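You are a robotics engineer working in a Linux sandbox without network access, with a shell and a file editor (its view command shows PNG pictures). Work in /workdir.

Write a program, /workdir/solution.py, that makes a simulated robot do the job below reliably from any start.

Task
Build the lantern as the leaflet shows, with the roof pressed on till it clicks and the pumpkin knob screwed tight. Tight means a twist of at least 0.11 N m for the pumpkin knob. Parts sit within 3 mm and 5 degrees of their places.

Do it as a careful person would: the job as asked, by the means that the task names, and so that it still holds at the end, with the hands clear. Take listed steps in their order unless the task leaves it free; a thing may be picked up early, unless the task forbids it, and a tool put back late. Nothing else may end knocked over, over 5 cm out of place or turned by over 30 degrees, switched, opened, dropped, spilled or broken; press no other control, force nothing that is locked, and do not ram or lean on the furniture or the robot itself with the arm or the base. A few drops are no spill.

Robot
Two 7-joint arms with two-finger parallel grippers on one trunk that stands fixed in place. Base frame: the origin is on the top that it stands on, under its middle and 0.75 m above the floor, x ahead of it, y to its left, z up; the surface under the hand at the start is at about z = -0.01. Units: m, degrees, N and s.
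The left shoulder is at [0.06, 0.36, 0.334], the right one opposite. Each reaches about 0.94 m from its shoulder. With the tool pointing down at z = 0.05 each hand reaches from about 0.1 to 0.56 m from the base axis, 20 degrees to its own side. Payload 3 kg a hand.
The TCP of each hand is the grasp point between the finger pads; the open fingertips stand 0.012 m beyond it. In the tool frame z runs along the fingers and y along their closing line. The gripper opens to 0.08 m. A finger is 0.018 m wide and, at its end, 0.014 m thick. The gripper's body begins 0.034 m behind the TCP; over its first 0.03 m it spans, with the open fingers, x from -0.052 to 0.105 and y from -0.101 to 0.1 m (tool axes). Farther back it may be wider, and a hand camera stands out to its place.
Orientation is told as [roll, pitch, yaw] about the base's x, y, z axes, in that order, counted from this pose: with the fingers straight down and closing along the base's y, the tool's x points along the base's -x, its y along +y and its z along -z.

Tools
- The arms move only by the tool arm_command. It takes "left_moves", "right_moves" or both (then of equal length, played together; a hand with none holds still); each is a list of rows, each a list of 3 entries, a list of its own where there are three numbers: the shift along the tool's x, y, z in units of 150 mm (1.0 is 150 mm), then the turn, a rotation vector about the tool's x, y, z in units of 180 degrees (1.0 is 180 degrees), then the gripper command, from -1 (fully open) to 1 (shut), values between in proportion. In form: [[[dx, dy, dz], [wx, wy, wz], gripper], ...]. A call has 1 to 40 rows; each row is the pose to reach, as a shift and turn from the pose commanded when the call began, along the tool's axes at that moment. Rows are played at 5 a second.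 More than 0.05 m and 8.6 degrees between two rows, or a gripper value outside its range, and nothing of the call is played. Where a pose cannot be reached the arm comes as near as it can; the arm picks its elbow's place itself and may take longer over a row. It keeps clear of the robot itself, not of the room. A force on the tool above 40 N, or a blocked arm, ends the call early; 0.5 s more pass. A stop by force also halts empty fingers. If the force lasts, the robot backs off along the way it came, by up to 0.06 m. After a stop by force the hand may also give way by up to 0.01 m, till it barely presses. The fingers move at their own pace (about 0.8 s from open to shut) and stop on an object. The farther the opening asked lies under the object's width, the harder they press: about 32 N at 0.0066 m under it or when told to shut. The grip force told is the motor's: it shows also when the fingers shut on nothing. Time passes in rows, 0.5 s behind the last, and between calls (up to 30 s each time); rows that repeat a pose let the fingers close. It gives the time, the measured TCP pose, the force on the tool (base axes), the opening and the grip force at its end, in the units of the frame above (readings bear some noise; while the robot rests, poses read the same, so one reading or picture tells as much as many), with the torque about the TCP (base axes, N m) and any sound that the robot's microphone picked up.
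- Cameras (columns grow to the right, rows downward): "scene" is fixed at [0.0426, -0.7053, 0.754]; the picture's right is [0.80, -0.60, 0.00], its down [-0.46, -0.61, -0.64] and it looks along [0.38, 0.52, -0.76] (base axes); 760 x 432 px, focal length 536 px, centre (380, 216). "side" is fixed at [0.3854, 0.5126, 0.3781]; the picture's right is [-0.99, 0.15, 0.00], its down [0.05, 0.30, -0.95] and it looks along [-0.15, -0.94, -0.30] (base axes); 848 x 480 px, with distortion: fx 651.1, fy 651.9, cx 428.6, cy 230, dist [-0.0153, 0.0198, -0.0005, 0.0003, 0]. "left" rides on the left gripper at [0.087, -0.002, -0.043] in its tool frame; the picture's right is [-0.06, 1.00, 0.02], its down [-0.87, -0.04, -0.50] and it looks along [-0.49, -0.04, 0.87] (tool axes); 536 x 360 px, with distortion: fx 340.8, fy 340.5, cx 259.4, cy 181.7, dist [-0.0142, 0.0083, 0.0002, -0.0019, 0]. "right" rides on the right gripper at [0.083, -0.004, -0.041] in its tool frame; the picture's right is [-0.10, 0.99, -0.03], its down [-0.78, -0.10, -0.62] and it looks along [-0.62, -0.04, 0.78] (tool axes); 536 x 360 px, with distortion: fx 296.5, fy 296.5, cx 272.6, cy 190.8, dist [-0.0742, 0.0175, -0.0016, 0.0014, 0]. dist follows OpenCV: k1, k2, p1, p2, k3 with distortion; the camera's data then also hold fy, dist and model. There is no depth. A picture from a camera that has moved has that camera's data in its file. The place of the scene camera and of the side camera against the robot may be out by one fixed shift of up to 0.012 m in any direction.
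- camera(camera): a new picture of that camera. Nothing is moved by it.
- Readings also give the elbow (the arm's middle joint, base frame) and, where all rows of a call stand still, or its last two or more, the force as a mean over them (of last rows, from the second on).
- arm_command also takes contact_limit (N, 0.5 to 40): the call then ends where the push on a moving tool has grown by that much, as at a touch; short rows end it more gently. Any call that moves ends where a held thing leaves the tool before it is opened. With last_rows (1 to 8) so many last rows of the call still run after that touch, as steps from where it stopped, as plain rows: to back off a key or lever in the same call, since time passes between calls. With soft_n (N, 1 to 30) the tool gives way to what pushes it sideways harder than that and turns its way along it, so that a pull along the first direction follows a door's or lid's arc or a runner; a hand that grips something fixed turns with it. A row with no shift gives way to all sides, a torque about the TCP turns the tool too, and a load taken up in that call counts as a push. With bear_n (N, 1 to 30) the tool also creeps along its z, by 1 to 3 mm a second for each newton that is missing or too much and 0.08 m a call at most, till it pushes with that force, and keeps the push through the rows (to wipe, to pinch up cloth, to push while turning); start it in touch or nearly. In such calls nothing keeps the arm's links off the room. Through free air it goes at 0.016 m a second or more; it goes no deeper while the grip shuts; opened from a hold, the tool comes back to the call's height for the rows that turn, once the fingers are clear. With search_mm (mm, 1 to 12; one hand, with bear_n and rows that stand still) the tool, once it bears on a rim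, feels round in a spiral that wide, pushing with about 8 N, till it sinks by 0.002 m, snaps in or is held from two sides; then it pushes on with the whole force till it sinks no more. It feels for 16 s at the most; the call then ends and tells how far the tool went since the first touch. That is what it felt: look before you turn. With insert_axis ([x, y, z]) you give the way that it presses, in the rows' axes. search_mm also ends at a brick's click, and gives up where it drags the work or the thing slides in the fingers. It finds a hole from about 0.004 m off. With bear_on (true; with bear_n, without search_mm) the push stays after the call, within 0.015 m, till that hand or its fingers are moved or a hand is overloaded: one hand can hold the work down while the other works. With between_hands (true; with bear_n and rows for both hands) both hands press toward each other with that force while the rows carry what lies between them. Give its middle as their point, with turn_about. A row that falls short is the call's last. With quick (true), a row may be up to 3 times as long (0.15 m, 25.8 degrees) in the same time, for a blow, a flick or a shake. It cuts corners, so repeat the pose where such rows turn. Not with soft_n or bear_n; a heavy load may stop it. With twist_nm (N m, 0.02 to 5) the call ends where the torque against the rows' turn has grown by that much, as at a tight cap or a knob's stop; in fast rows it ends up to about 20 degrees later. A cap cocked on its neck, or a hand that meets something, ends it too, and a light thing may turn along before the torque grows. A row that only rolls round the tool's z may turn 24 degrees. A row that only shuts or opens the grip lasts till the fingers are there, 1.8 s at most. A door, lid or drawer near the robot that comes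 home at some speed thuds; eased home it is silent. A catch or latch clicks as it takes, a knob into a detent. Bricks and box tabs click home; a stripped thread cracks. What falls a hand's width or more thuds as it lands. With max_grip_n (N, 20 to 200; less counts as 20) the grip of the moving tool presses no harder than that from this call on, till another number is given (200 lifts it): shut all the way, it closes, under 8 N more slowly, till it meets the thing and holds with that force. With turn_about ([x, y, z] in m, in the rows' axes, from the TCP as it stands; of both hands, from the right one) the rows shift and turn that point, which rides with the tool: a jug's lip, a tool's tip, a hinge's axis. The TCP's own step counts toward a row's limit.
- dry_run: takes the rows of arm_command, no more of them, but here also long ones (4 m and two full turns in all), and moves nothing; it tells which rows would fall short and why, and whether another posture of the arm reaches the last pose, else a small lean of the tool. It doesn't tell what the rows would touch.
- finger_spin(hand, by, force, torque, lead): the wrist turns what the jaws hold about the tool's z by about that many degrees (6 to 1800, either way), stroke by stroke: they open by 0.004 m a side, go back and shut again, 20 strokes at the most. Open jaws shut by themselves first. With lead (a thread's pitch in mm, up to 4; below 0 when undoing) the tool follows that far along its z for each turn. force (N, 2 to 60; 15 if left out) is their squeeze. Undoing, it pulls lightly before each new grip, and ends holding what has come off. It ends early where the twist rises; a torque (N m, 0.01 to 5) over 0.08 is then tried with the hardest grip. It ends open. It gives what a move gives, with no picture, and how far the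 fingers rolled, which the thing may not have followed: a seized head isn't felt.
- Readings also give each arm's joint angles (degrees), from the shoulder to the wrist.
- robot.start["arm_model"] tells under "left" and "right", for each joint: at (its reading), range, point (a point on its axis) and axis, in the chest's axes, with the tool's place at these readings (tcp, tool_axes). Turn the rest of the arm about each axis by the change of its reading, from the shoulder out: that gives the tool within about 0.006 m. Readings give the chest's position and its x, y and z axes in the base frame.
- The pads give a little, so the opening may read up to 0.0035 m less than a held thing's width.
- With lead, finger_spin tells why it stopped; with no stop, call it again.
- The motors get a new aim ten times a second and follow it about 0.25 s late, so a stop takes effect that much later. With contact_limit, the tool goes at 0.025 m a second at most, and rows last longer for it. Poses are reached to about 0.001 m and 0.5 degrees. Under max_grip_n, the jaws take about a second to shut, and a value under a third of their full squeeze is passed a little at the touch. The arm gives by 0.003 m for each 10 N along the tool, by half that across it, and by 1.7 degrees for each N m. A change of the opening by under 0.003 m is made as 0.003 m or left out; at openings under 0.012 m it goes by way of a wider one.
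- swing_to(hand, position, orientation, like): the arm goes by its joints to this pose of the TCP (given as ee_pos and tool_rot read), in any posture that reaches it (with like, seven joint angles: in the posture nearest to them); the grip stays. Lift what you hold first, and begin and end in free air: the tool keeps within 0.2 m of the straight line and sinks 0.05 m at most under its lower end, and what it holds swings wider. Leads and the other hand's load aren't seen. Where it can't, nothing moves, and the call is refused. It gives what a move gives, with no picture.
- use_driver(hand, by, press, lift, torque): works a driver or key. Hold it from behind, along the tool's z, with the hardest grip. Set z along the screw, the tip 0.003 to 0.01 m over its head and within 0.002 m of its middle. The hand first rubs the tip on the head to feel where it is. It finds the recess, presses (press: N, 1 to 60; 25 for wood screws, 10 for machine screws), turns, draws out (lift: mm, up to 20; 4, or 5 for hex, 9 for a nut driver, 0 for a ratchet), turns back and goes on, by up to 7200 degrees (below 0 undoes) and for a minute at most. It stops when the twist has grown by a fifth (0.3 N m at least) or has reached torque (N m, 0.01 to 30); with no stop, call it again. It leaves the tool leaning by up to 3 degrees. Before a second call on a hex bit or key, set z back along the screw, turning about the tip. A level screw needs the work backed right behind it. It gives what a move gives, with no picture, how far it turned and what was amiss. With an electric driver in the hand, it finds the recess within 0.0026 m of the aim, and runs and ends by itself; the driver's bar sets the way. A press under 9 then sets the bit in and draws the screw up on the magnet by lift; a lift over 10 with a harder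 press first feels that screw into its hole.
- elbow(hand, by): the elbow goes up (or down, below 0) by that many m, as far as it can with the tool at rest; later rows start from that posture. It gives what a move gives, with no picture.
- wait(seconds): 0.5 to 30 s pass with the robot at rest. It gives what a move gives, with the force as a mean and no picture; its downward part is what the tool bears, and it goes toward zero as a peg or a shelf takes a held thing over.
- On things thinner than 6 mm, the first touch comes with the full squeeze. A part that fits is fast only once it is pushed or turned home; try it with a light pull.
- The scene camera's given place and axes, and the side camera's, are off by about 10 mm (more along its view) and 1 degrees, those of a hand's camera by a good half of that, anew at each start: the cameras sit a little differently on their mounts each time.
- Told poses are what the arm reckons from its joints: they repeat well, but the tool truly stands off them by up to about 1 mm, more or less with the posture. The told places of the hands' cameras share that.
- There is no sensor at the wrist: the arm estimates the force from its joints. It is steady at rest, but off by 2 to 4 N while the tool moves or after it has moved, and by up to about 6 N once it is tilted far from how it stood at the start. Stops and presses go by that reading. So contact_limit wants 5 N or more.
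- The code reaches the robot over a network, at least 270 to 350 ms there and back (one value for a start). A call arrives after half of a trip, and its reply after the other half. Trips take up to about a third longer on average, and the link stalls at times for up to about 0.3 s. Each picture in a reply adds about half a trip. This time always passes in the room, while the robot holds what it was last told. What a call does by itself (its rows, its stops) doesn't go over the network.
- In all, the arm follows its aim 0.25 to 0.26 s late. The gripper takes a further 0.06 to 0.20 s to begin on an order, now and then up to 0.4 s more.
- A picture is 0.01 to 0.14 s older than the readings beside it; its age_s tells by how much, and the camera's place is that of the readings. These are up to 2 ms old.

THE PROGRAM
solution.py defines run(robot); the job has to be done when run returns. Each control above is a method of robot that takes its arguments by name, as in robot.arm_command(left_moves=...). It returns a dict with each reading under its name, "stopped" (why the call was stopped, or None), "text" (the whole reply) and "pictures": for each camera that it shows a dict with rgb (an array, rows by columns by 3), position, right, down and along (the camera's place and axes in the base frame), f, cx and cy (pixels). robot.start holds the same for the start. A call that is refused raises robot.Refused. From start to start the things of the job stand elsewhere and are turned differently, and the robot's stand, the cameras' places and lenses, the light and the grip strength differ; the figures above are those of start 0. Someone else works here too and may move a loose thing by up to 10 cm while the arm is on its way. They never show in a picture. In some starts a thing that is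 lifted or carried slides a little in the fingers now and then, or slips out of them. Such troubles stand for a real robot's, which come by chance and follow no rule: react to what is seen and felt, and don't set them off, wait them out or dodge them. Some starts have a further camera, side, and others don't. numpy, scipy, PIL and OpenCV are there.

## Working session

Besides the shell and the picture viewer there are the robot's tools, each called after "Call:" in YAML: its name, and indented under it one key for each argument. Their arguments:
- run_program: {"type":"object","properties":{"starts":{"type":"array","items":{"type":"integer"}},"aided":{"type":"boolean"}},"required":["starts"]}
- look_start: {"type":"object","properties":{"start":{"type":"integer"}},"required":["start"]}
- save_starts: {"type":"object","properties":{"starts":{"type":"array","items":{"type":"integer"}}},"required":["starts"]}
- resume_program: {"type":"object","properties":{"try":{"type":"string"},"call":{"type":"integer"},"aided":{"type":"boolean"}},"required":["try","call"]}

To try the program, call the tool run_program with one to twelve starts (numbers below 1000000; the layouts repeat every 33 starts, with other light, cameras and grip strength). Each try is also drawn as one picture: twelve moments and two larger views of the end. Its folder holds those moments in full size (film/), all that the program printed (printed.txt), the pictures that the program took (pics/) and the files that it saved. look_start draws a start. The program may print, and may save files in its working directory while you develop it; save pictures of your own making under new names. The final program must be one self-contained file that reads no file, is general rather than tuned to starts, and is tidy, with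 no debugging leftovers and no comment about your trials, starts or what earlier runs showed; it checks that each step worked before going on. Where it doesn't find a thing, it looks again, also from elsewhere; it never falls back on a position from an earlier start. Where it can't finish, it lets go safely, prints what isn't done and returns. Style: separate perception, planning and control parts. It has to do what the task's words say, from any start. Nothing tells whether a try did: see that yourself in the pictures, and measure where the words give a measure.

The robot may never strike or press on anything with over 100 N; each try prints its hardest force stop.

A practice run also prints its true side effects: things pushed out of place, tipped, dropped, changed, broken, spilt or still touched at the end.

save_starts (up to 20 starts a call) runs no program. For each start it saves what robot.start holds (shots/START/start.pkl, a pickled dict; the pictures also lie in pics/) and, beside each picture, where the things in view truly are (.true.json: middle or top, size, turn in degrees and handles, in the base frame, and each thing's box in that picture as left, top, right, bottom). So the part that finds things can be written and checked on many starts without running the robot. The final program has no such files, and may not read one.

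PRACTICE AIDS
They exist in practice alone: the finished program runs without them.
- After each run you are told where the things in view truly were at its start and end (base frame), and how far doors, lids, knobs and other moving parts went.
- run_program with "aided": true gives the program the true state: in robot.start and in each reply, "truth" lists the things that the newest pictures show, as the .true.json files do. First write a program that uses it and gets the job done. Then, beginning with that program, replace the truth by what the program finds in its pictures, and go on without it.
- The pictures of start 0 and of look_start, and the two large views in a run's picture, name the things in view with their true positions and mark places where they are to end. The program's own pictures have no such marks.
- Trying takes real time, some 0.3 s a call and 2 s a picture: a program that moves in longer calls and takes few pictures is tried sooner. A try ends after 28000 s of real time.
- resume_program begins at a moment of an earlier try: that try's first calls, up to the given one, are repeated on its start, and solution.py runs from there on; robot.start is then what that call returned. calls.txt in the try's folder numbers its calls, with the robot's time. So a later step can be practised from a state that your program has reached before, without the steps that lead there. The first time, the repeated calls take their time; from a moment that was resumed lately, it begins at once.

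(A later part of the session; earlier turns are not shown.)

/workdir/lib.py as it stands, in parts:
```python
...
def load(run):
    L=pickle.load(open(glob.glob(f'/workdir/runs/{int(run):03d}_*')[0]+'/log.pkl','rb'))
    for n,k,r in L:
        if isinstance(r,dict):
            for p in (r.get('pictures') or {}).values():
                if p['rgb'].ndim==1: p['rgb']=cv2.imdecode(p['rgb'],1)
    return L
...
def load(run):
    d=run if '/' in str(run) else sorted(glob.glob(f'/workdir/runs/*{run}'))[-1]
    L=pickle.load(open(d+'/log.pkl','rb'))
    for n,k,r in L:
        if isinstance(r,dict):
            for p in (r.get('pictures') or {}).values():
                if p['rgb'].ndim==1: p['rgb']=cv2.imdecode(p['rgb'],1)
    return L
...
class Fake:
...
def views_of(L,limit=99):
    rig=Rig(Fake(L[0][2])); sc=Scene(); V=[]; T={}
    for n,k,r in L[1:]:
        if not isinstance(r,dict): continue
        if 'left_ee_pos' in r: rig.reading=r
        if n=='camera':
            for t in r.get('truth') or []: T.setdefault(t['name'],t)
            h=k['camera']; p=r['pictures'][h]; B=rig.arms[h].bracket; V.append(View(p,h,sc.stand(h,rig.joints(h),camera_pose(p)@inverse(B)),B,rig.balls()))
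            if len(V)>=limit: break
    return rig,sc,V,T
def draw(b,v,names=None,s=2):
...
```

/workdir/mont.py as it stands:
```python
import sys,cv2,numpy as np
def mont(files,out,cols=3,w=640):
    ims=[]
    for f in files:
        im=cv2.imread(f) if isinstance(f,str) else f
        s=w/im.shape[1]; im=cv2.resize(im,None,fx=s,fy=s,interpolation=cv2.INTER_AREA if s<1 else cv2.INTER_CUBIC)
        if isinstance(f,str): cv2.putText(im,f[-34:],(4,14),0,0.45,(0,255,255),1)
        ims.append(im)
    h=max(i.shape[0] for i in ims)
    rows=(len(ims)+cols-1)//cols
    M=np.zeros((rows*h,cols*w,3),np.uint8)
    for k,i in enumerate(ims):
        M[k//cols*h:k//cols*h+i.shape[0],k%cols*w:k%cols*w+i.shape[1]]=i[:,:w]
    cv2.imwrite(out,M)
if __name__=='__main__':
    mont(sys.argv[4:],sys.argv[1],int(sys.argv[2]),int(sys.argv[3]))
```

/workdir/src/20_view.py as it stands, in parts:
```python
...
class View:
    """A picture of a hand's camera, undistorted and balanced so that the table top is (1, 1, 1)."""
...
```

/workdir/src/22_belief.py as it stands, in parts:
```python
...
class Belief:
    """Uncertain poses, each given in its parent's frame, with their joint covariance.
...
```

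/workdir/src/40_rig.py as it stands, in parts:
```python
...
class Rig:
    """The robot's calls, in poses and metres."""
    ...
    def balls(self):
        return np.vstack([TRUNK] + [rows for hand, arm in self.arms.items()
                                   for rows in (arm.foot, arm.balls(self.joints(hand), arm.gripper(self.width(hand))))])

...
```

```bash
cd /workdir && cat > sh <<'E'
#!/bin/bash
# sh START : printed.txt of the latest run of that start
d=$(ls -d /workdir/runs/*_start$1 | tail -1); grep -v '^ *$' $d/printed.txt | sed 's/arm_command/go/; s/, /,/g'
E
chmod +x sh; ./sh 2 | grep -v '^  #' | cut -c1-200 | head -70
```

```text
  find frame [0.97]
  find holder [0.83]
  find roof [0.99 0.29 0.22 0.15]
  find candle [0.93 0.34 0.34 0.33]
  find knob [0.94 0.31 0.27 0.23]
  update frame=1208/1235 holder=557/631 yellow=235/270 purple=196/254 green=268/293 orange=210/252 roof=625/625 candle=220/227 knob=107/109
STEP candle at 65 cpu 14
  PLAN candle [('left',0.0,[-79,20,0,-147,0,167,116]),None]
  update *candle=85/91 knob=15/18
  update *candle=121/132
STEP candle at 77 cpu 15
  update *frame=362/392+187/232 holder=28/32+35/38 purple=15/19+16/26 green=17/19+20/27 orange=0/0+18/24 roof=98/99+101/115 *candle=75/78+38/47
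  misfit candle [[0.05,0.21,-97.86],[0.05,0.21,-97.77],[0.05,0.21,-97.91],[0.05,0.21,-97.73]]
  update *frame=335/462+135/166 holder=0/0+14/20 purple=0/0+5/17 roof=45/46+102/115 *candle=73/78+35/44
  misfit candle [[0.24,-0.64,-4.45],[0.24,-0.64,-4.4],[0.24,-0.64,-4.41],[0.24,-0.64,-4.44]]
  update *frame=339/465+134/163 holder=0/0+14/16 purple=0/0+4/15 roof=37/37+102/115 *candle=75/80+33/43
  misfit candle [[0.13,-0.25,-0.02],[0.13,-0.25,0.01],[0.13,-0.25,0.04],[0.13,-0.25,-0.05]]
  update *frame=323/450+130/162 holder=0/0+14/16 purple=0/0+4/14 roof=35/35+102/115 *candle=76/81+34/43
  misfit candle [[-0.17,0.04,0.1],[-0.17,0.04,0.1],[-0.17,0.04,0.08],[-0.17,0.04,0.12]]
  update *frame=311/441+128/161 holder=0/0+13/15 purple=0/0+3/12 roof=33/33+102/115 *candle=37/45+20/29
  depth candle [[0.14,-0.29,3.4],[0.14,-0.29,3.62],[0.14,-0.29,3.52],[0.14,-0.29,3.51]]
  update frame=373/422+150/186 holder=31/34+25/28 yellow=4/5+3/9 purple=7/11+14/26 green=7/9+9/21 orange=0/0+17/24 roof=80/93+102/115 *candle=77/80+42/44
  seated candle [[-0.22,-0.07,-0.17],[-0.22,-0.07,-0.08],[-0.22,-0.07,-0.13],[-0.22,-0.07,-0.12]]
STEP yellow pane at 106 cpu 17
  PLAN yellow pane [('left',1.1,[-53,14,0,-151,0,165,43]),None]
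  update frame=78/104 holder=85/91 *yellow=56/69 purple=41/72 green=74/77 orange=66/71 roof=12/15 knob=10/16
  update frame=29/47 holder=98/104 *yellow=83/93 purple=23/37 green=105/109 orange=87/96
STEP yellow pane at 118 cpu 20
  update *frame=273/306+179/203 holder=0/0+37/38 purple=0/0+35/39 green=0/0+32/34 orange=0/0+26/27 roof=88/88+45/45 knob=21/22+17/18 candle=39/45+36/42 *yellow=77/82+77/83
  misfit yellow pane [[0.46,-0.1,-25.19],[0.44,-0.09,-25.25],[0.45,-0.1,-25.22],[0.45,-0.1,-25.21]]
  update *frame=275/331+176/203 holder=0/0+37/38 purple=0/0+35/39 green=0/0+32/34 orange=2/2+26/27 roof=93/93+45/45 knob=19/21+18/18 candle=45/55+37/41 *yellow=78/83+76/82
  misfit yellow pane [[-0.27,0.42,-4.44],[-0.04,0.29,-4.28],[-0.16,0.35,-4.36],[-0.16,0.36,-4.36]]
  update *frame=300/341+172/199 holder=0/0+37/38 purple=0/0+35/39 green=0/0+32/34 orange=3/3+26/27 roof=92/92+44/44 knob=22/23+17/18 candle=51/55+37/42 *yellow=77/82+70/81
  misfit yellow pane [[-0.07,-0.05,0.79],[0.03,-0.1,0.87],[-0.02,-0.08,0.83],[-0.02,-0.07,0.82]]
  update *frame=299/344+169/198 holder=0/0+37/38 purple=0/0+36/39 green=0/0+32/34 orange=5/5+26/27 roof=92/92+44/44 knob=22/29+17/18 candle=47/56+38/42 *yellow=77/78+64/70
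  depth yellow pane [[-0.11,0.07,3.59],[-0.06,0.04,3.72],[-0.09,0.06,3.66],[-0.08,0.06,3.65]]
  update frame=334/368+148/178 holder=0/0+37/38 purple=0/0+36/39 green=0/0+32/34 orange=8/8+26/27 roof=87/89+44/44 knob=24/30+17/18 candle=48/62+38/42 *yellow=61/70+20/20
  seated yellow pane [[-0.12,0.07,1.47],[-0.01,0.0,1.37],[-0.06,0.03,1.42],[-0.06,0.04,1.43]]
STEP purple pane at 143 cpu 22
  PLAN purple pane [('left',2.3,[-45,22,0,-138,0,159,51]),None]
  update frame=87/108 holder=98/103 *purple=49/68 green=47/70 orange=44/47 roof=13/13 knob=12/14 candle=11/14
  update frame=52/55 holder=106/111 *purple=66/91 green=52/76 orange=21/23 knob=15/16
STEP purple pane at 155 cpu 27
  update *frame=224/262+130/156 holder=69/81+41/45 green=48/51+18/24 orange=48/51+19/28 roof=15/15+56/59 knob=14/16+0/0 candle=44/50+40/40 yellow=25/26+7/14 *purple=75/80+78/84
  misfit purple pane [[-0.13,-0.55,-28.67],[-0.29,-0.83,-28.37],[-0.21,-0.69,-28.52],[-0.2,-0.7,-28.52]]
  update *frame=239/293+126/156 holder=70/84+27/30 green=50/55+6/10 orange=44/47+19/28 roof=6/6+55/59 knob=17/18+0/0 candle=56/60+40/40 yellow=28/29+10/14 *purple=73/80+65/74
  misfit purple pane [[0.35,0.14,-4.0],[0.27,-0.0,-4.15],[0.31,0.07,-4.07],[0.31,0.07,-4.08]]
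  update *frame=271/301+127/154 holder=67/83+22/25 green=52/56+7/9 orange=42/48+19/28 roof=7/7+56/59 knob=17/17+0/0 candle=54/61+40/40 yellow=28/30+7/14 *purple=75/80+65/74
  misfit purple pane [[-0.07,-0.18,0.04],[-0.09,-0.22,-0.06],[-0.08,-0.2,-0.02],[-0.08,-0.2,-0.01]]
  update *frame=235/300+128/153 holder=66/83+21/24 green=49/56+6/9 orange=41/48+19/28 roof=7/7+56/59 knob=16/17+0/0 candle=54/60+40/40 yellow=28/30+7/14 *purple=74/80+64/76
  misfit purple pane [[-0.17,0.73,-0.15],[-0.13,0.81,0.22],[-0.15,0.77,0.04],[-0.15,0.77,0.03]]
  update *frame=237/300+123/154 holder=69/83+21/24 green=54/56+6/9 orange=42/45+19/28 roof=7/7+55/59 knob=17/17+0/0 candle=55/62+40/40 yellow=28/29+7/14 *purple=74/80+66/72
  misfit purple pane [[0.04,-0.42,0.49],[0.22,-0.11,0.36],[0.14,-0.27,0.42],[0.13,-0.26,0.43]]
  update *frame=244/300+127/154 holder=70/83+21/25 green=51/56+7/9 orange=43/48+19/28 roof=7/7+56/59 knob=16/17+0/0 candle=52/60+40/40 yellow=27/30+7/15 *purple=76/80+63/75
  misfit purple pane [[-0.1,-0.08,-0.33],[0.0,0.09,-0.39],[-0.05,0.0,-0.36],[-0.05,0.01,-0.36]]
  update *frame=243/304+123/152 holder=70/83+21/24 green=50/57+5/7 orange=42/45+19/28 roof=4/4+56/59 knob=17/18+0/0 candle=56/61+40/40 yellow=29/30+6/14 *purple=73/74+61/66
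  depth purple pane [[-0.13,0.01,4.26],[-0.04,0.18,4.37],[-0.08,0.1,4.31],[-0.09,0.1,4.32]]
  update frame=286/329+104/133 holder=68/83+28/33 green=54/60+5/14 orange=31/36+19/28 roof=0/0+55/59 knob=14/15+0/0 candle=48/69+40/40 yellow=22/26+11/14 *purple=65/72+21/21
  seated purple pane [[-0.1,-0.01,0.19],[0.03,0.22,0.22],[-0.03,0.11,0.2],[-0.04,0.11,0.21]]
STEP green pane at 193 cpu 30
  PLAN green pane [('left',0.7,[-48,17,0,-144,0,162,47]),None]
  update frame=52/75 holder=122/128 *green=60/73 orange=60/71 knob=16/17 candle=13/14
  update frame=41/52 holder=145/158 *green=89/106 orange=60/64 knob=13/18
STEP green pane at 205 cpu 31
Setback: the robot refused: it found no way there; nothing moved
STEP green pane at 210 cpu 32
  update *frame=209/249+96/140 holder=0/0+33/35 orange=0/0+36/36 roof=89/90+51/52 knob=8/11+20/21 candle=34/49+26/31 yellow=14/28+22/22 purple=29/32+15/15 *green=77/83+76/82
  misfit green pane [[0.69,0.27,-24.67],[0.28,0.5,-24.53],[0.49,0.39,-24.6],[0.48,0.38,-24.6]]
  update *frame=206/261+90/138 holder=0/0+34/36 orange=0/0+36/36 roof=84/87+52/52 knob=1/3+20/21 candle=41/56+22/30 yellow=26/30+22/22 purple=36/37+15/15 *green=77/83+75/79
  misfit green pane [[-0.37,0.42,-3.81],[0.04,0.18,-3.64],[-0.17,0.29,-3.73],[-0.17,0.31,-3.72]]
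```

```bash
cd /workdir && ./sh 2 | sed -n '/STEP roof/,$p' | grep -v camera | cut -c1-220 | head -40; ./sh 2 | grep -B4 -A4 REFUSED | cut -c1-200
```

```text
STEP roof at 296 cpu 42
  PLAN roof [('left',0.0,[-68,53,0,-81,0,134,167]),None]
  #297 go left 479.9 [0.3039,-0.185,0.1325] [0.0,-0.2,-29.4] q [ 64  24   2 117  -1  38  37]  F [0.0,-0.8,-0.6] -0.31 g 0.0519 0.0 
  #298 swing_to right 482.8 [0.4909,-0.3602,0.5394] [-0.1,-4.8,-0.1] q [  0 -25   0 115   0  85   0] dq 0 F [2.1,-1.1,0.1] 0.12 g 0.0801 0.1 
  #299 swing_to left 488.7 [0.3319,-0.3103,0.125] [0.1,-0.2,125.1] q [  66   45    2   83   -2   53 -166] dq 2 F [-0.5,1.6,0.2] -0.03 g 0.0519 0.1 
  update frame=43/81 holder=9/11 *roof=131/177 knob=20/21 green=16/17
  #302 dry_run left {}
  #303 go left 494.2 [0.332,-0.311,0.0696] [0.1,-0.2,125.1] q [  67   50    1   82   -1   48 -167]  F [-2.3,-0.2,1.6] 0.13 g 0.0519 0.1 
  update frame=25/56 *roof=129/218
  #306 go left 498.6 [0.3318,-0.3109,0.0402] [0.1,-0.2,125.1] q [  67   54    1   80   -1   46 -166]  F [-0.6,-0.5,1.0] 0.02 g 0.0519 0.0 
  #307 go left 500.7 [0.3316,-0.3109,0.0403] [0.1,-0.2,125.1] q [  67   54    1   80   -1   46 -166]  F [-0.9,0.1,0.7] -0.03 g 0.0348 35.5 
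  #308 go left 502.5 [0.3326,-0.3105,0.0753] [0.1,-0.1,125.1] q [  66   50    2   82   -2   48 -166]  F [-1.1,-0.8,0.0] -0.18 g 0.0 28.0 {'stopped': 'stopped in row 5 (left hand): the held thing left the tool; the comman
Setback: the roof slipped out of the fingers
Done: ['candle','yellow pane','purple pane','green pane','orange pane']
  #206 swing_to right 327.7 [0.4903,-0.3605,0.5401] [-0.2,-5.0,0.1] q [  0 -25   0 115   0  85   0] dq 0 F [1.7,-0.5,-0.7] 0.01 g 0.0801 0.1 
  #207 swing_to left 329.5 [0.4696,-0.1181,0.2882] [14.2,-12.7,-102.9] q [ 44   9   5 120   1  32 -53] dq 6 F [0.4,0.2,-1.8] -0.06 g 0.003 35.9 
  #208 swing_to left 331.0 [0.3702,-0.1666,0.1817] [-0.2,-0.1,-119.2] q [ 57  21   2 113  -1  46 -59] dq 2 F [-0.2,-0.6,1.4] 0.07 g 0.003 35.9 
  #209 swing_to right 335.1 [0.209,-0.0658,0.5961] [-20.5,-42.7,129.5] q [ 45 -57   0 140  39  72 -81] dq 0 F [2.3,-0.6,-1.1] 0.21 g 0.0801 0.0 
  # swing_to REFUSED it found no way there; nothing moved
Setback: the robot refused: it found no way there; nothing moved
STEP green pane at 210 cpu 32
  #211 swing_to right 338.4 [0.4909,-0.3609,0.5392] [-0.1,-5.0,-0.1] q [  0 -25   0 115   0  85   0] dq 0 F [2.4,-2.1,-1.3] 0.23 g 0.0801 0.0 
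  #212 go left 339.4 [0.3703,-0.1663,0.1918] [-0.1,-0.1,-119.2] q [ 57  20   2 113  -1  47 -59]  F [-0.8,-0.8,-1.0] -0.07 g 0.003 36.1 
```

```bash
cd /workdir && cat > ov.py <<'E'
"""ov.py RUN n1 n2 ... : overlays of the last fit at call n (or raw picture)"""
from lib import *
run=sys.argv[1]; d=run if '/' in run else sorted(glob.glob(f'runs/*_start{run}'))[-1]; L=load(d); F,S=pickle.load(open(d+'/fits.pkl','rb')); ims=[]
rig=Rig(Fake(L[0][2]))
for n in map(int,sys.argv[2:]):
    f=[f for f in F if f[0]>=n]; 
    if not f or f[0][0]>n+3:
        while L[n][0]!='camera': n+=1
        im=cv2.resize(list(L[n][2]['pictures'].values())[0]['rgb'][...,::-1],None,fx=2,fy=2); cv2.putText(im,str(n),(3,22),0,.8,(0,255,255),2); ims.append(im); continue
    n=f[0][0]; f=[x for x in f if x[0]==n][-1]; b=Belief(f[1],f[2],np.zeros((6*len(f[1]),)*2))
    for j,(h,st) in enumerate(f[3]):
        k=n-len(f[3])+1+j; rig.reading=[r for c,_,r in L[:k] if isinstance(r,dict) and 'left_ee_pos' in r][-1]
        v=View(L[k][2]['pictures'][h],h,st,rig.arms[h].bracket,rig.balls()); im=draw(b,v); cv2.putText(im,f'{k} {h}',(3,22),0,.8,(0,255,255),2); ims.append(im)
mont(ims,'v/a.png',2 if len(ims)<7 else 3,900 if len(ims)<7 else 620)
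E
./sh 2 | grep -A1 camera | grep -B1 'update' | grep camera | awk '{printf "%s ",$1}'; python3 ov.py 2 90 129 305 112
```

```text
#70 #74 #84 #88 #92 #96 #100 #106 #110 #114 #125 #129 #133 #137 #143 #147 #151 #163 #167 #171 #175 #179 #183 #187 #193 #197 #201 #221 #225 #229 #233 #239 #248 #252 #262 #266 #270 #274 #278 #282 #286 #290 #296 #301 #305 Traceback (most recent call last):
  File "/workdir/ov.py", line 13, in <module>
    v=View(L[k][2]['pictures'][h],h,st,rig.arms[h].bracket,rig.balls()); im=draw(b,v); cv2.putText(im,f'{k} {h}',(3,22),0,.8,(0,255,255),2); ims.append(im)
                                                                            ~~~~^^^^^
  File "/workdir/lib.py", line 39, in draw
    if not in_view(b,v,n): continue
           ~~~~~~~^^^^^^^
  File "/workdir/src/22_belief.py", line 79, in in_view
    return view.project(belief.camera(view), apply(belief.place(name), corners))[1].mean()
                        ~~~~~~~~~~~~~^^^^^^
  File "/workdir/src/22_belief.py", line 57, in camera
    return self.poses[view.stance] @ view.bracket @ self.poses[view.hand]
           ~~~~~~~~~~^^^^^^^^^^^^^
KeyError: 30
```

View /workdir/v/a.png

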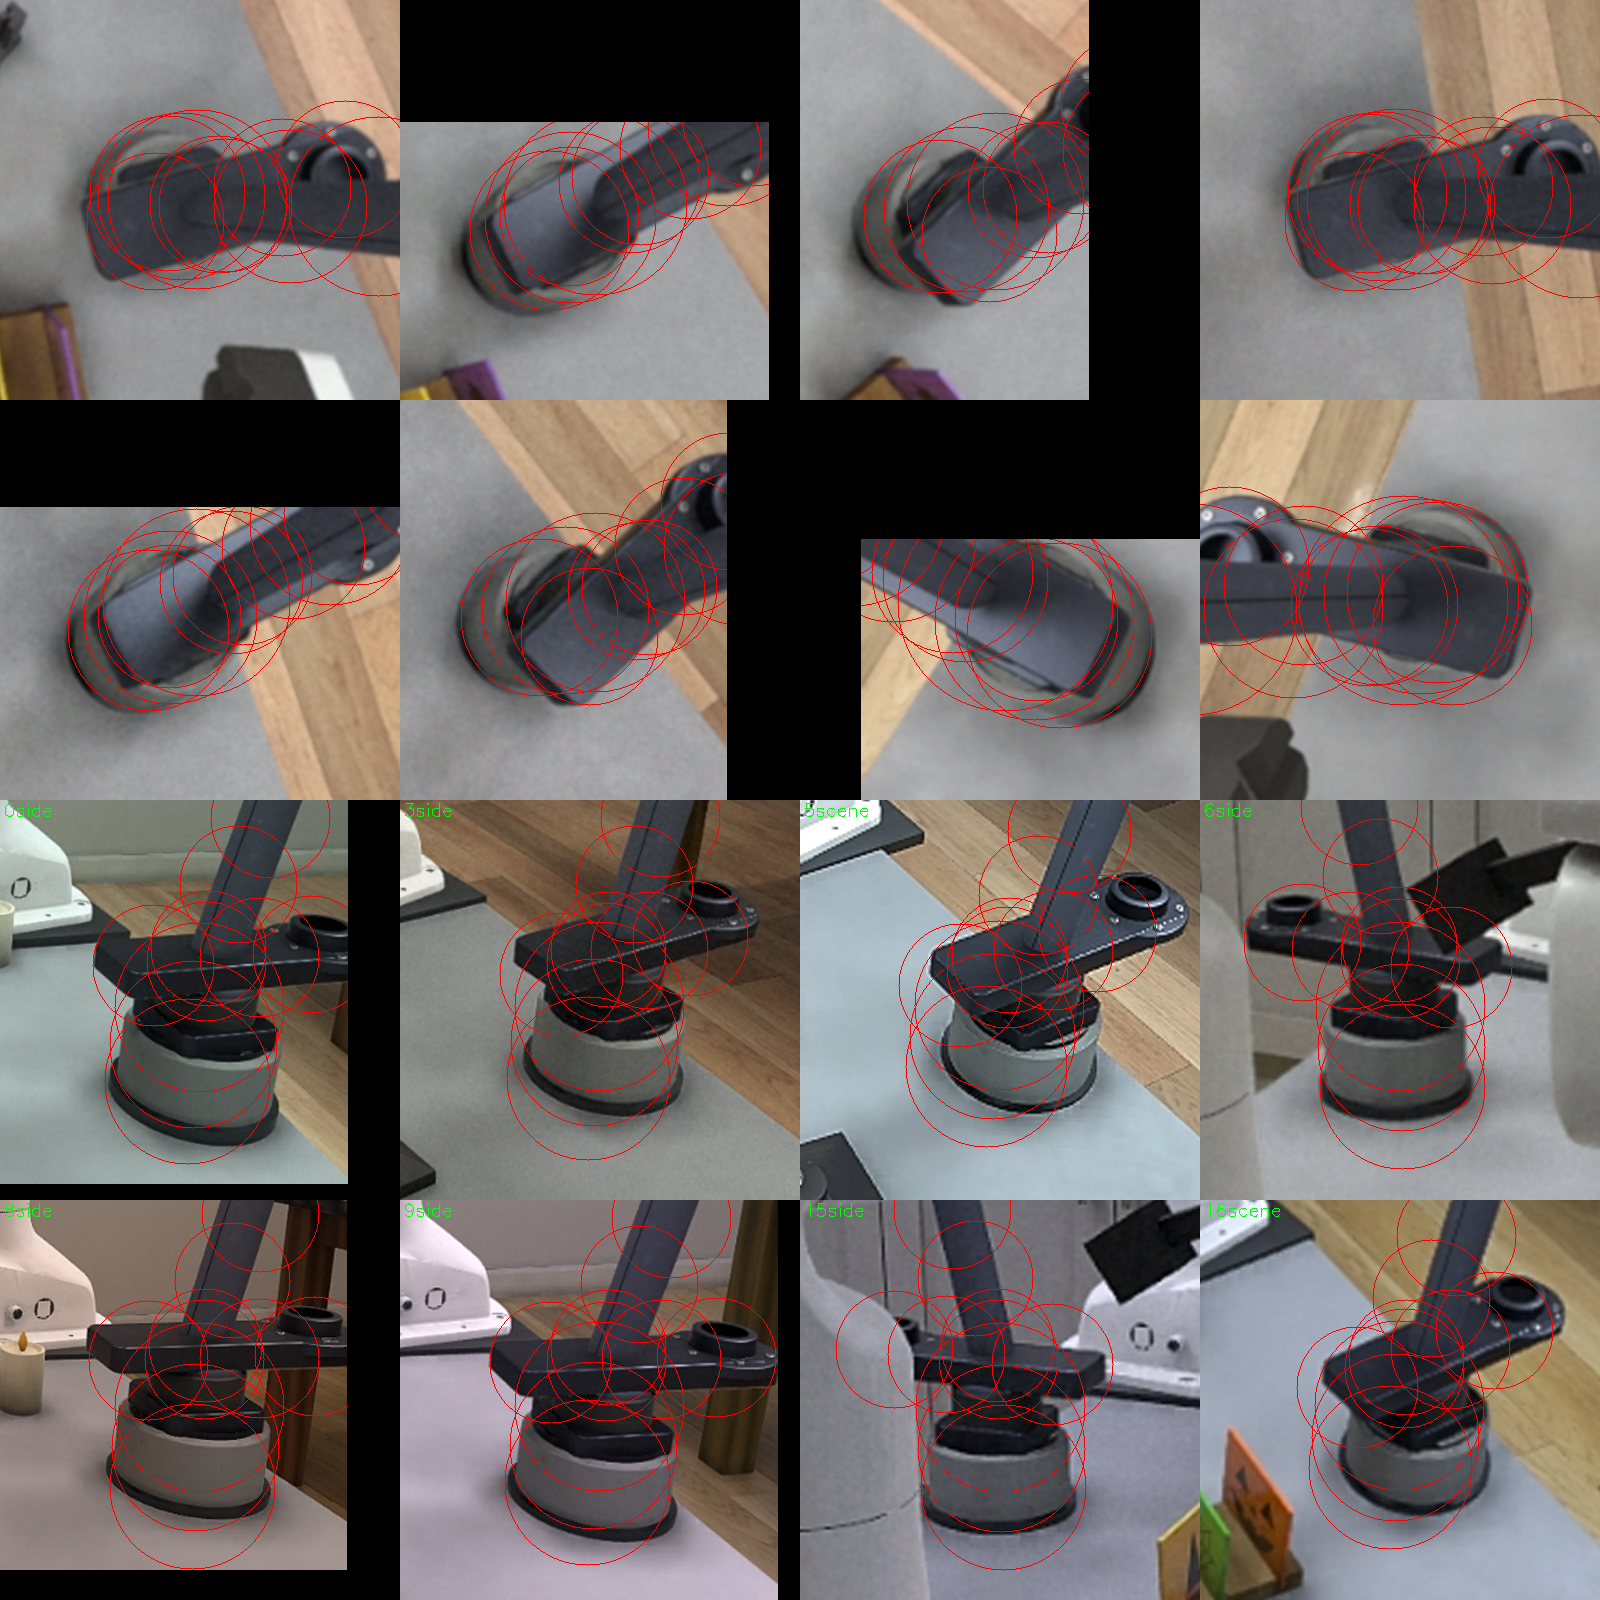

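```bash
cd /workdir && wc -l src/*.py exp/dev.py && cat mk && cat ed.py && cat exp/dev.py && cat src/00_head.py src/10_shapes.py src/12_parts.py
```

```text
  112 src/00_head.py
   95 src/10_shapes.py
   47 src/12_parts.py
   98 src/14_kinematics.py
   93 src/15_robot.py
  111 src/20_view.py
  133 src/22_belief.py
  112 src/24_search.py
   83 src/26_relief.py
  103 src/28_scene.py
  142 src/30_space.py
  265 src/32_planner.py
   88 src/40_rig.py
  128 src/42_mover.py
  276 src/44_builder.py
   45 exp/dev.py
 1931 total
#!/bin/bash
# mk [extra files]: builds solution.py from src plus extras
cd /workdir; cat src/*.py "$@" > solution.py; python3 -m py_compile solution.py
def sub(f,a,b):
    import glob; f=glob.glob('/workdir/src/'+f+'*')[0] if '/' not in f and '.' not in f else f
    s=open(f).read(); assert s.count(a)==1,(f,a,s.count(a)); open(f,'w').write(s.replace(a,b))
def span(f,a,z,b):
    import glob; f=glob.glob('/workdir/src/'+f+'*')[0] if '/' not in f and '.' not in f else f
    s=open(f).read(); assert s.count(a)==1,(f,a,s.count(a)); i=s.index(a); j=s.index(z,i+1) if z else len(s); open(f,'w').write(s[:i]+b+s[j:])


import pickle, time, traceback
np.set_printoptions(suppress=True,linewidth=220,precision=4)
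class Spy:
    def __init__(s,r):
        s.r=r; s.start=r.start; s.Refused=r.Refused; s.log=[('start',{},r.start)]; s.fits=[]; s.states=[]; s.t0=time.process_time(); s.truth=r.start.get('truth')
    def __getattr__(s,n):
        def f(**k):
            try: r=getattr(s.r,n)(**k)
            except s.r.Refused as e:
                s.log.append((n,k,str(e))); print('  #',n,'REFUSED',str(e)[:300]); raise
            s.log.append((n,k,r)); h=k.get('hand') or k.get('camera') or ('left' if 'left_moves' in k else 'right' if 'right_moves' in k else None)
            if r.get('truth'): s.truth=r['truth']
            extra={a:b for a,b in r.items() if not a.startswith(('left_','right_','chest','left joints','right joints')) and a not in('text','pictures','truth','time','stops so far') and b}
            if n=='camera': print('  #%d'%(len(s.log)-1),n,h,'cpu %.0f'%(time.process_time()-s.t0))
            elif n=='dry_run': print('  #%d'%(len(s.log)-1),n,h,extra)
            elif h: print('  #%d'%(len(s.log)-1),n,h,r['time'],r[h+'_ee_pos'],r[h+'_tool_rot'],'q',np.round(r[h+'_joint angles']).astype(int),('dq %.0f'%abs(np.subtract(k['like'],r[h+'_joint angles'])).max() if 'like' in k else ''),'F',r[h+'_contact_force'],r[h+'_torque'][2],'g',r[h+'_gripper_width'],r[h+'_gripper_force'],extra or '')
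            elif extra: print('  #%d'%(len(s.log)-1),n,extra)
            return r
        return f
def DEBUG(kind,*a):
    n=len(SPY.log)-1
    if kind=='update':
        views,b,tally,names=a
        print('  update',' '.join('%s%s=%s'%('*'*(p in names),p.split()[0],'+'.join('%d/%d'%tuple(c) for c in (t if len(t)<3 else [t.sum(0)]))) for p,t in tally.items() if t[:,1].sum()>10 or p in names))
        SPY.fits.append((n,b.poses,b.parents,[(v.hand,v.stance) for v in views]))
    elif kind=='find': print('  find',a[0],np.sort(a[1])[::-1][:4].round(2))
    elif kind=='plan': print('  PLAN',a[0],[m and (m.hand,round(float(m.cost),1),(m.postures[-1]/DEG).round().astype(int).tolist()) for m in a[1:]])
    elif kind=='step':
        print('STEP',a[0],'at',n,'cpu %.0f'%(time.process_time()-SPY.t0)); s=a[1].scene
        SPY.states.append((n,a[0],dict(poses=dict(s.belief.poses),parents=dict(s.belief.parents),cov=s.belief.cov.copy(),stances=dict(s.stances),clutter=s.clutter,homes=dict(s.homes),done=list(a[1].done))))
    else: print('  '+kind,*[(x/MM).round(2).tolist() if isinstance(x,np.ndarray) else x for x in a])
_run=run
def run(robot):
    global SPY
    SPY=Spy(robot)
    try: _run(SPY)
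    except Exception: print('CRASH',traceback.format_exc())
    finally:
        for n,k,r in SPY.log:
            if isinstance(r,dict):
                for p in (r.get('pictures') or {}).values():
                    if p['rgb'].ndim==3: p['rgb']=cv2.imencode('.jpg',p['rgb'],[cv2.IMWRITE_JPEG_QUALITY,95,cv2.IMWRITE_JPEG_SAMPLING_FACTOR,cv2.IMWRITE_JPEG_SAMPLING_FACTOR_444])[1].ravel()
        pickle.dump(SPY.log,open('log.pkl','wb')); pickle.dump((SPY.fits,SPY.states),open('fits.pkl','wb')); print(' '*4000)
"""Builds the toy lantern: candle, four panes, roof and pumpkin knob.

The file has four parts: geometry, perception, planning and control.
Lengths are in metres and angles in radians, except where the robot is spoken to.
"""
import itertools
from collections import namedtuple

import cv2
import numpy as np
from scipy import ndimage
from scipy.optimize import linear_sum_assignment
from scipy.spatial import ConvexHull, cKDTree
from scipy.spatial.transform import Rotation

# ======================================================================================
# GEOMETRY
# ======================================================================================

MM = 0.001
DEG = np.pi / 180
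HANDS = ("left", "right")
UP = np.array([0.0, 0.0, 1.0])
TOOL_DOWN = np.diag([-1.0, 1.0, -1.0])
TABLE = np.array([(-0.1, -1.0), (0.7, 0.5)])  # the corners of the area that is searched
FENCE = np.array([(-0.4, -1.0), (0.62, 0.9)])  # the arms stay in here, clear of the walls
TALLEST = 0.28  # no thing on the table is higher


def other(hand):
    return HANDS[1 - HANDS.index(hand)]


def wrap(angle, period=2 * np.pi):
    return (angle + period / 2) % period - period / 2


def unit(v):
    return v / np.maximum(np.linalg.norm(v, axis=-1, keepdims=True), 1e-12)


def ramp(x, zero, one):
    return np.clip((x - zero) / (one - zero), 0, 1)


def turn(axis, angle):
    """Rotation matrices about coordinate axis 0, 1 or 2; the angle may be an array."""
    c, s = np.cos(angle), np.sin(angle)
    i, j = (axis + 1) % 3, (axis + 2) % 3
    rot = np.zeros(np.shape(angle) + (3, 3))
    rot[..., axis, axis] = 1
    rot[..., i, i], rot[..., j, j], rot[..., i, j], rot[..., j, i] = c, c, -s, s
    return rot


def rot_exp(vector):
    return Rotation.from_rotvec(vector).as_matrix()


def rot_log(rot):
    return Rotation.from_matrix(rot).as_rotvec()


def pose(position=(0, 0, 0), rot=np.eye(3)):
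    """4 x 4 poses from positions and rotations."""
    position, rot = np.asarray(position, float), np.asarray(rot, float)
    out = np.zeros(np.broadcast_shapes(position.shape[:-1], rot.shape[:-2]) + (4, 4))
    out[..., :3, :3], out[..., :3, 3], out[..., 3, 3] = rot, position, 1
    return out


def inverse(p):
    rot = np.swapaxes(p[..., :3, :3], -1, -2)
    return pose(-(rot @ p[..., :3, 3:])[..., 0], rot)


def apply(p, points):
    return np.asarray(points) @ p[:3, :3].T + p[:3, 3]


def shifted(p, shift):
    """The pose moved along the base's axes."""
    return pose(p[..., :3, 3] + shift, p[..., :3, :3])


def nudge(step):
    """The pose for a step of three shifts and a rotation vector."""
    return pose(step[:3], rot_exp(step[3:]))


def upright(x, y, z, yaw=0.0):
    return pose((x, y, z), turn(2, yaw))


def yaw_of(p):
    return np.arctan2(p[1, 0], p[0, 0])


def lean_of(p):
    return np.arccos(np.clip(p[2, 2], -1, 1))


def gap(a, b):
    """Distance and angle between two poses."""
    return (np.linalg.norm(a[:3, 3] - b[:3, 3]),
            np.linalg.norm(rot_log(a[:3, :3].T @ b[:3, :3])))


def thinned(points, cell):
    return points[np.unique(np.round(points / cell), axis=0, return_index=True)[1]]


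class Solid:
    """A convex piece of a part, with its colour."""

    def __init__(self, colour, corners):
        self.colour, self.corners = colour, np.asarray(corners, float)
        self.breadth = np.median(np.ptp(self.corners, axis=0))
        hull = ConvexHull(self.corners)
        self.planes = np.unique(hull.equations.round(7), axis=0)
        face, k = np.nonzero(hull.neighbors > np.arange(len(hull.simplices))[:, None])
        sides = np.stack([hull.equations[face], hull.equations[hull.neighbors[face, k]]], 1)
        ends = np.stack([hull.simplices[face, (k + 1) % 3], hull.simplices[face, (k + 2) % 3]], 1)
        bent = (sides[:, 0, :3] * sides[:, 1, :3]).sum(1) < 1 - 1e-7
        self.sides, self.edges = sides[bent], self.corners[ends[bent]]

    def outline(self, eye, spacing):
        """Points of the outline as seen from the eye, and the outward direction at each."""
        facing = self.sides @ np.append(eye, 1) > 0
        rim = facing[:, 0] != facing[:, 1]
        start, along = self.edges[rim, 0], self.edges[rim, 1] - self.edges[rim, 0]
        normal = np.cross(along, unit(start - eye))
        length = np.linalg.norm(normal, axis=1)
        normal = unit(normal) * np.sign((normal * self.sides[rim, :, :3].sum(1)).sum(1))[:, None]
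        marks = np.arange(spacing / 2, length.sum(), spacing)
        edge = np.searchsorted(np.cumsum(length), marks).clip(0, len(length) - 1)
        share = 1 - (np.cumsum(length)[edge] - marks) / length[edge]
        return start[edge] + share[:, None] * along[edge], normal[edge]

    def skin(self, spacing=0.004):
        """Points all over the surface."""
        axes = [np.linspace(low, high, int((high - low) / spacing) + 2)
                for low, high in zip(self.corners.min(0), self.corners.max(0))]
        points = np.stack(np.meshgrid(*axes), -1).reshape(-1, 3)
        height = (points @ self.planes[:, :3].T + self.planes[:, 3]).max(1)
        return np.vstack([self.corners, points[(height < 0.2 * spacing) & (height > -0.8 * spacing)]])

    def entry(self, eye, points):
        """Where the rays to the points enter the solid, as a share of the way (inf: nowhere)."""
        height = self.planes @ np.append(eye, 1)
        rate = (points - eye) @ self.planes[:, :3].T + 1e-15
        share = -height / rate
        first = np.where(rate < 0, share, 0).max(1)
        last = np.where(rate > 0, share, np.inf).min(1)
        return np.where(first < last, first, np.inf)


class Shape:
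    """A part as a set of solids. Its origin is the middle of its foot, with z up."""

    def __init__(self, *solids):
        self.solids = solids
        corners = np.vstack([s.corners for s in solids])
        self.low, self.high = corners.min(0), corners.max(0)
        self.middle = (self.low + self.high) / 2
        self.skin = np.vstack([s.skin() for s in solids])
        self.balls = np.insert(thinned(self.skin, 0.012), 3, 0.01, axis=1)
        self.radius = np.linalg.norm(corners - self.middle, axis=1).max()

    def first_hit(self, eye, points):
        """For each ray: the share of the way at which it meets the shape, and the colour there."""
        shares = np.array([s.entry(eye, points) for s in self.solids])
        return shares.min(0), np.array([s.colour for s in self.solids])[shares.argmin(0)]

    def hides(self, eye, points):
        near = np.linalg.norm(np.cross(unit(points - eye), self.middle - eye), axis=1) < self.radius
        near[near] = self.first_hit(eye, points[near])[0] < 1
        return near

    def outline(self, eye, spacing, rim):
        """The visible colour borders: points, outward directions and the colours inside."""
        solids = [s for s in self.solids if s is self.solids[0] or s.breadth > 3.5 * rim]
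        pieces = [s.outline(eye, spacing) for s in solids]
        points, outward = (np.vstack(x) for x in zip(*pieces))
        colours = np.concatenate([np.full(len(p[0]), s.colour) for p, s in zip(pieces, solids)])
        for beside in (0.05 * rim, rim):
            share, colour = self.first_hit(eye, points + beside * outward)
            shown = np.isinf(share) | ((share > 0.98) & (colour != colours))
            points, outward, colours = points[shown], outward[shown], colours[shown]
        return points, outward, colours


def block(colour, xs, ys, zs, yaw=0.0):
    return Solid(colour, np.array(list(itertools.product(xs, ys, zs))) @ turn(2, yaw).T)


def turned(colour, profile, sides=32):
    """A solid of revolution from (radius, height) pairs."""
    angles = np.arange(sides) * 2 * np.pi / sides
    return Solid(colour, [(r * np.cos(a), r * np.sin(a), z) for r, z in profile for a in angles])


def squared(colour, profile):
    """A solid with a square section from (half width, height) pairs."""
    return Solid(colour, [(x * w, y * w, z) for w, z in profile for x in (-1, 1) for y in (-1, 1)])


BLACK, STEEL, ORANGE, YELLOW, GREEN, PURPLE, CREAM, GOLD, WOOD, VIVID = range(10)
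FLOOR, RING_TOP, POST_TOP, SLOT, ROOF_SEAT = 0.014, 0.0205, 0.092, 0.048, 0.085
BOSS_TOP, STUD_TOP = 0.0534, 0.062
PANE_HALF, PANE_TOP = 0.0445, 0.077
HOLDER_SLOTS = [pose((0, y, 0.007)) for y in (-0.069, -0.023, 0.023, 0.069)]

# In the leaflet's order, which also runs clockwise round the frame as seen from above.
PANES = {"yellow pane": YELLOW, "purple pane": PURPLE, "green pane": GREEN, "orange pane": ORANGE}

# Where each part belongs, in the order of the work: (the part that takes it, its pose there).
SEATS = {"candle": ("frame", pose(FLOOR * UP)),
         **{name: ("frame", pose(rot=turn(2, -k * np.pi / 2)) @ pose((0, SLOT, FLOOR))) for k, name in enumerate(PANES)},
         "roof": ("frame", pose(ROOF_SEAT * UP)), "knob": ("roof", pose(BOSS_TOP * UP))}


def frame_shape():
    solids = [squared(BLACK, [(0.058, 0), (0.058, FLOOR - MM), (0.057, FLOOR)]),
              turned(GOLD, [(0.0235, RING_TOP - 0.3 * MM), (0.0235, RING_TOP)], 48),
              turned(BLACK, [(0.0195, RING_TOP), (0.0195, RING_TOP + 0.01 * MM)], 48)]
    post, height = (0.045, 0.055), (FLOOR, POST_TOP - 0.3 * MM)
    for yaw in np.arange(4) * np.pi / 2:
        solids.append(block(BLACK, post, post, height, yaw))
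        for rib in ((0.0415, 0.046), (0.05, 0.055)):
            solids.append(block(BLACK, (0.0415, 0.045), rib, height, yaw))
            solids.append(block(BLACK, rib, (0.0415, 0.045), height, yaw))
    return Shape(*solids)


SHAPES = {
    "frame": frame_shape(),
    "holder": Shape(block(WOOD, (-0.04, 0.04), (-0.088, 0.088), (0, 0.018))),
    "roof": Shape(squared(BLACK, [(0.061, 0), (0.061, 0.0095), (0.02, 0.033)]),
                  turned(BLACK, [(0.0176, 0.033), (0.0176, BOSS_TOP)]),
                  turned(STEEL, [(0.0025, BOSS_TOP), (0.0025, STUD_TOP)], 16)),
    "candle": Shape(turned(CREAM, [(0.019, 0), (0.019, 0.055)], 48),
                    turned(GOLD, [(0.002, 0.053), (0.0045, 0.06), (0.0007, 0.071)], 12)),
    "knob": Shape(turned(ORANGE, [(0.0157 * np.cos(a), 0.013 + 0.012 * np.sin(a))
                                  for a in np.linspace(-1.2, 1.2, 9)], 24),
                  turned(ORANGE, [(0.0098, 0), (0.0098, 0.006)], 24),
                  turned(GREEN, [(0.0026, 0.022), (0.0021, 0.029)], 12)),
    **{name: Shape(block(colour, (-PANE_HALF, PANE_HALF), (-0.0015, 0.0015), (0, PANE_TOP)))
       for name, colour in PANES.items()},
}
FULL_HOLDER = Shape(Solid(VIVID, SHAPES["holder"].solids[0].corners),
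                    *(Solid(VIVID, apply(slot, SHAPES["green pane"].solids[0].corners)) for slot in HOLDER_SLOTS))
```

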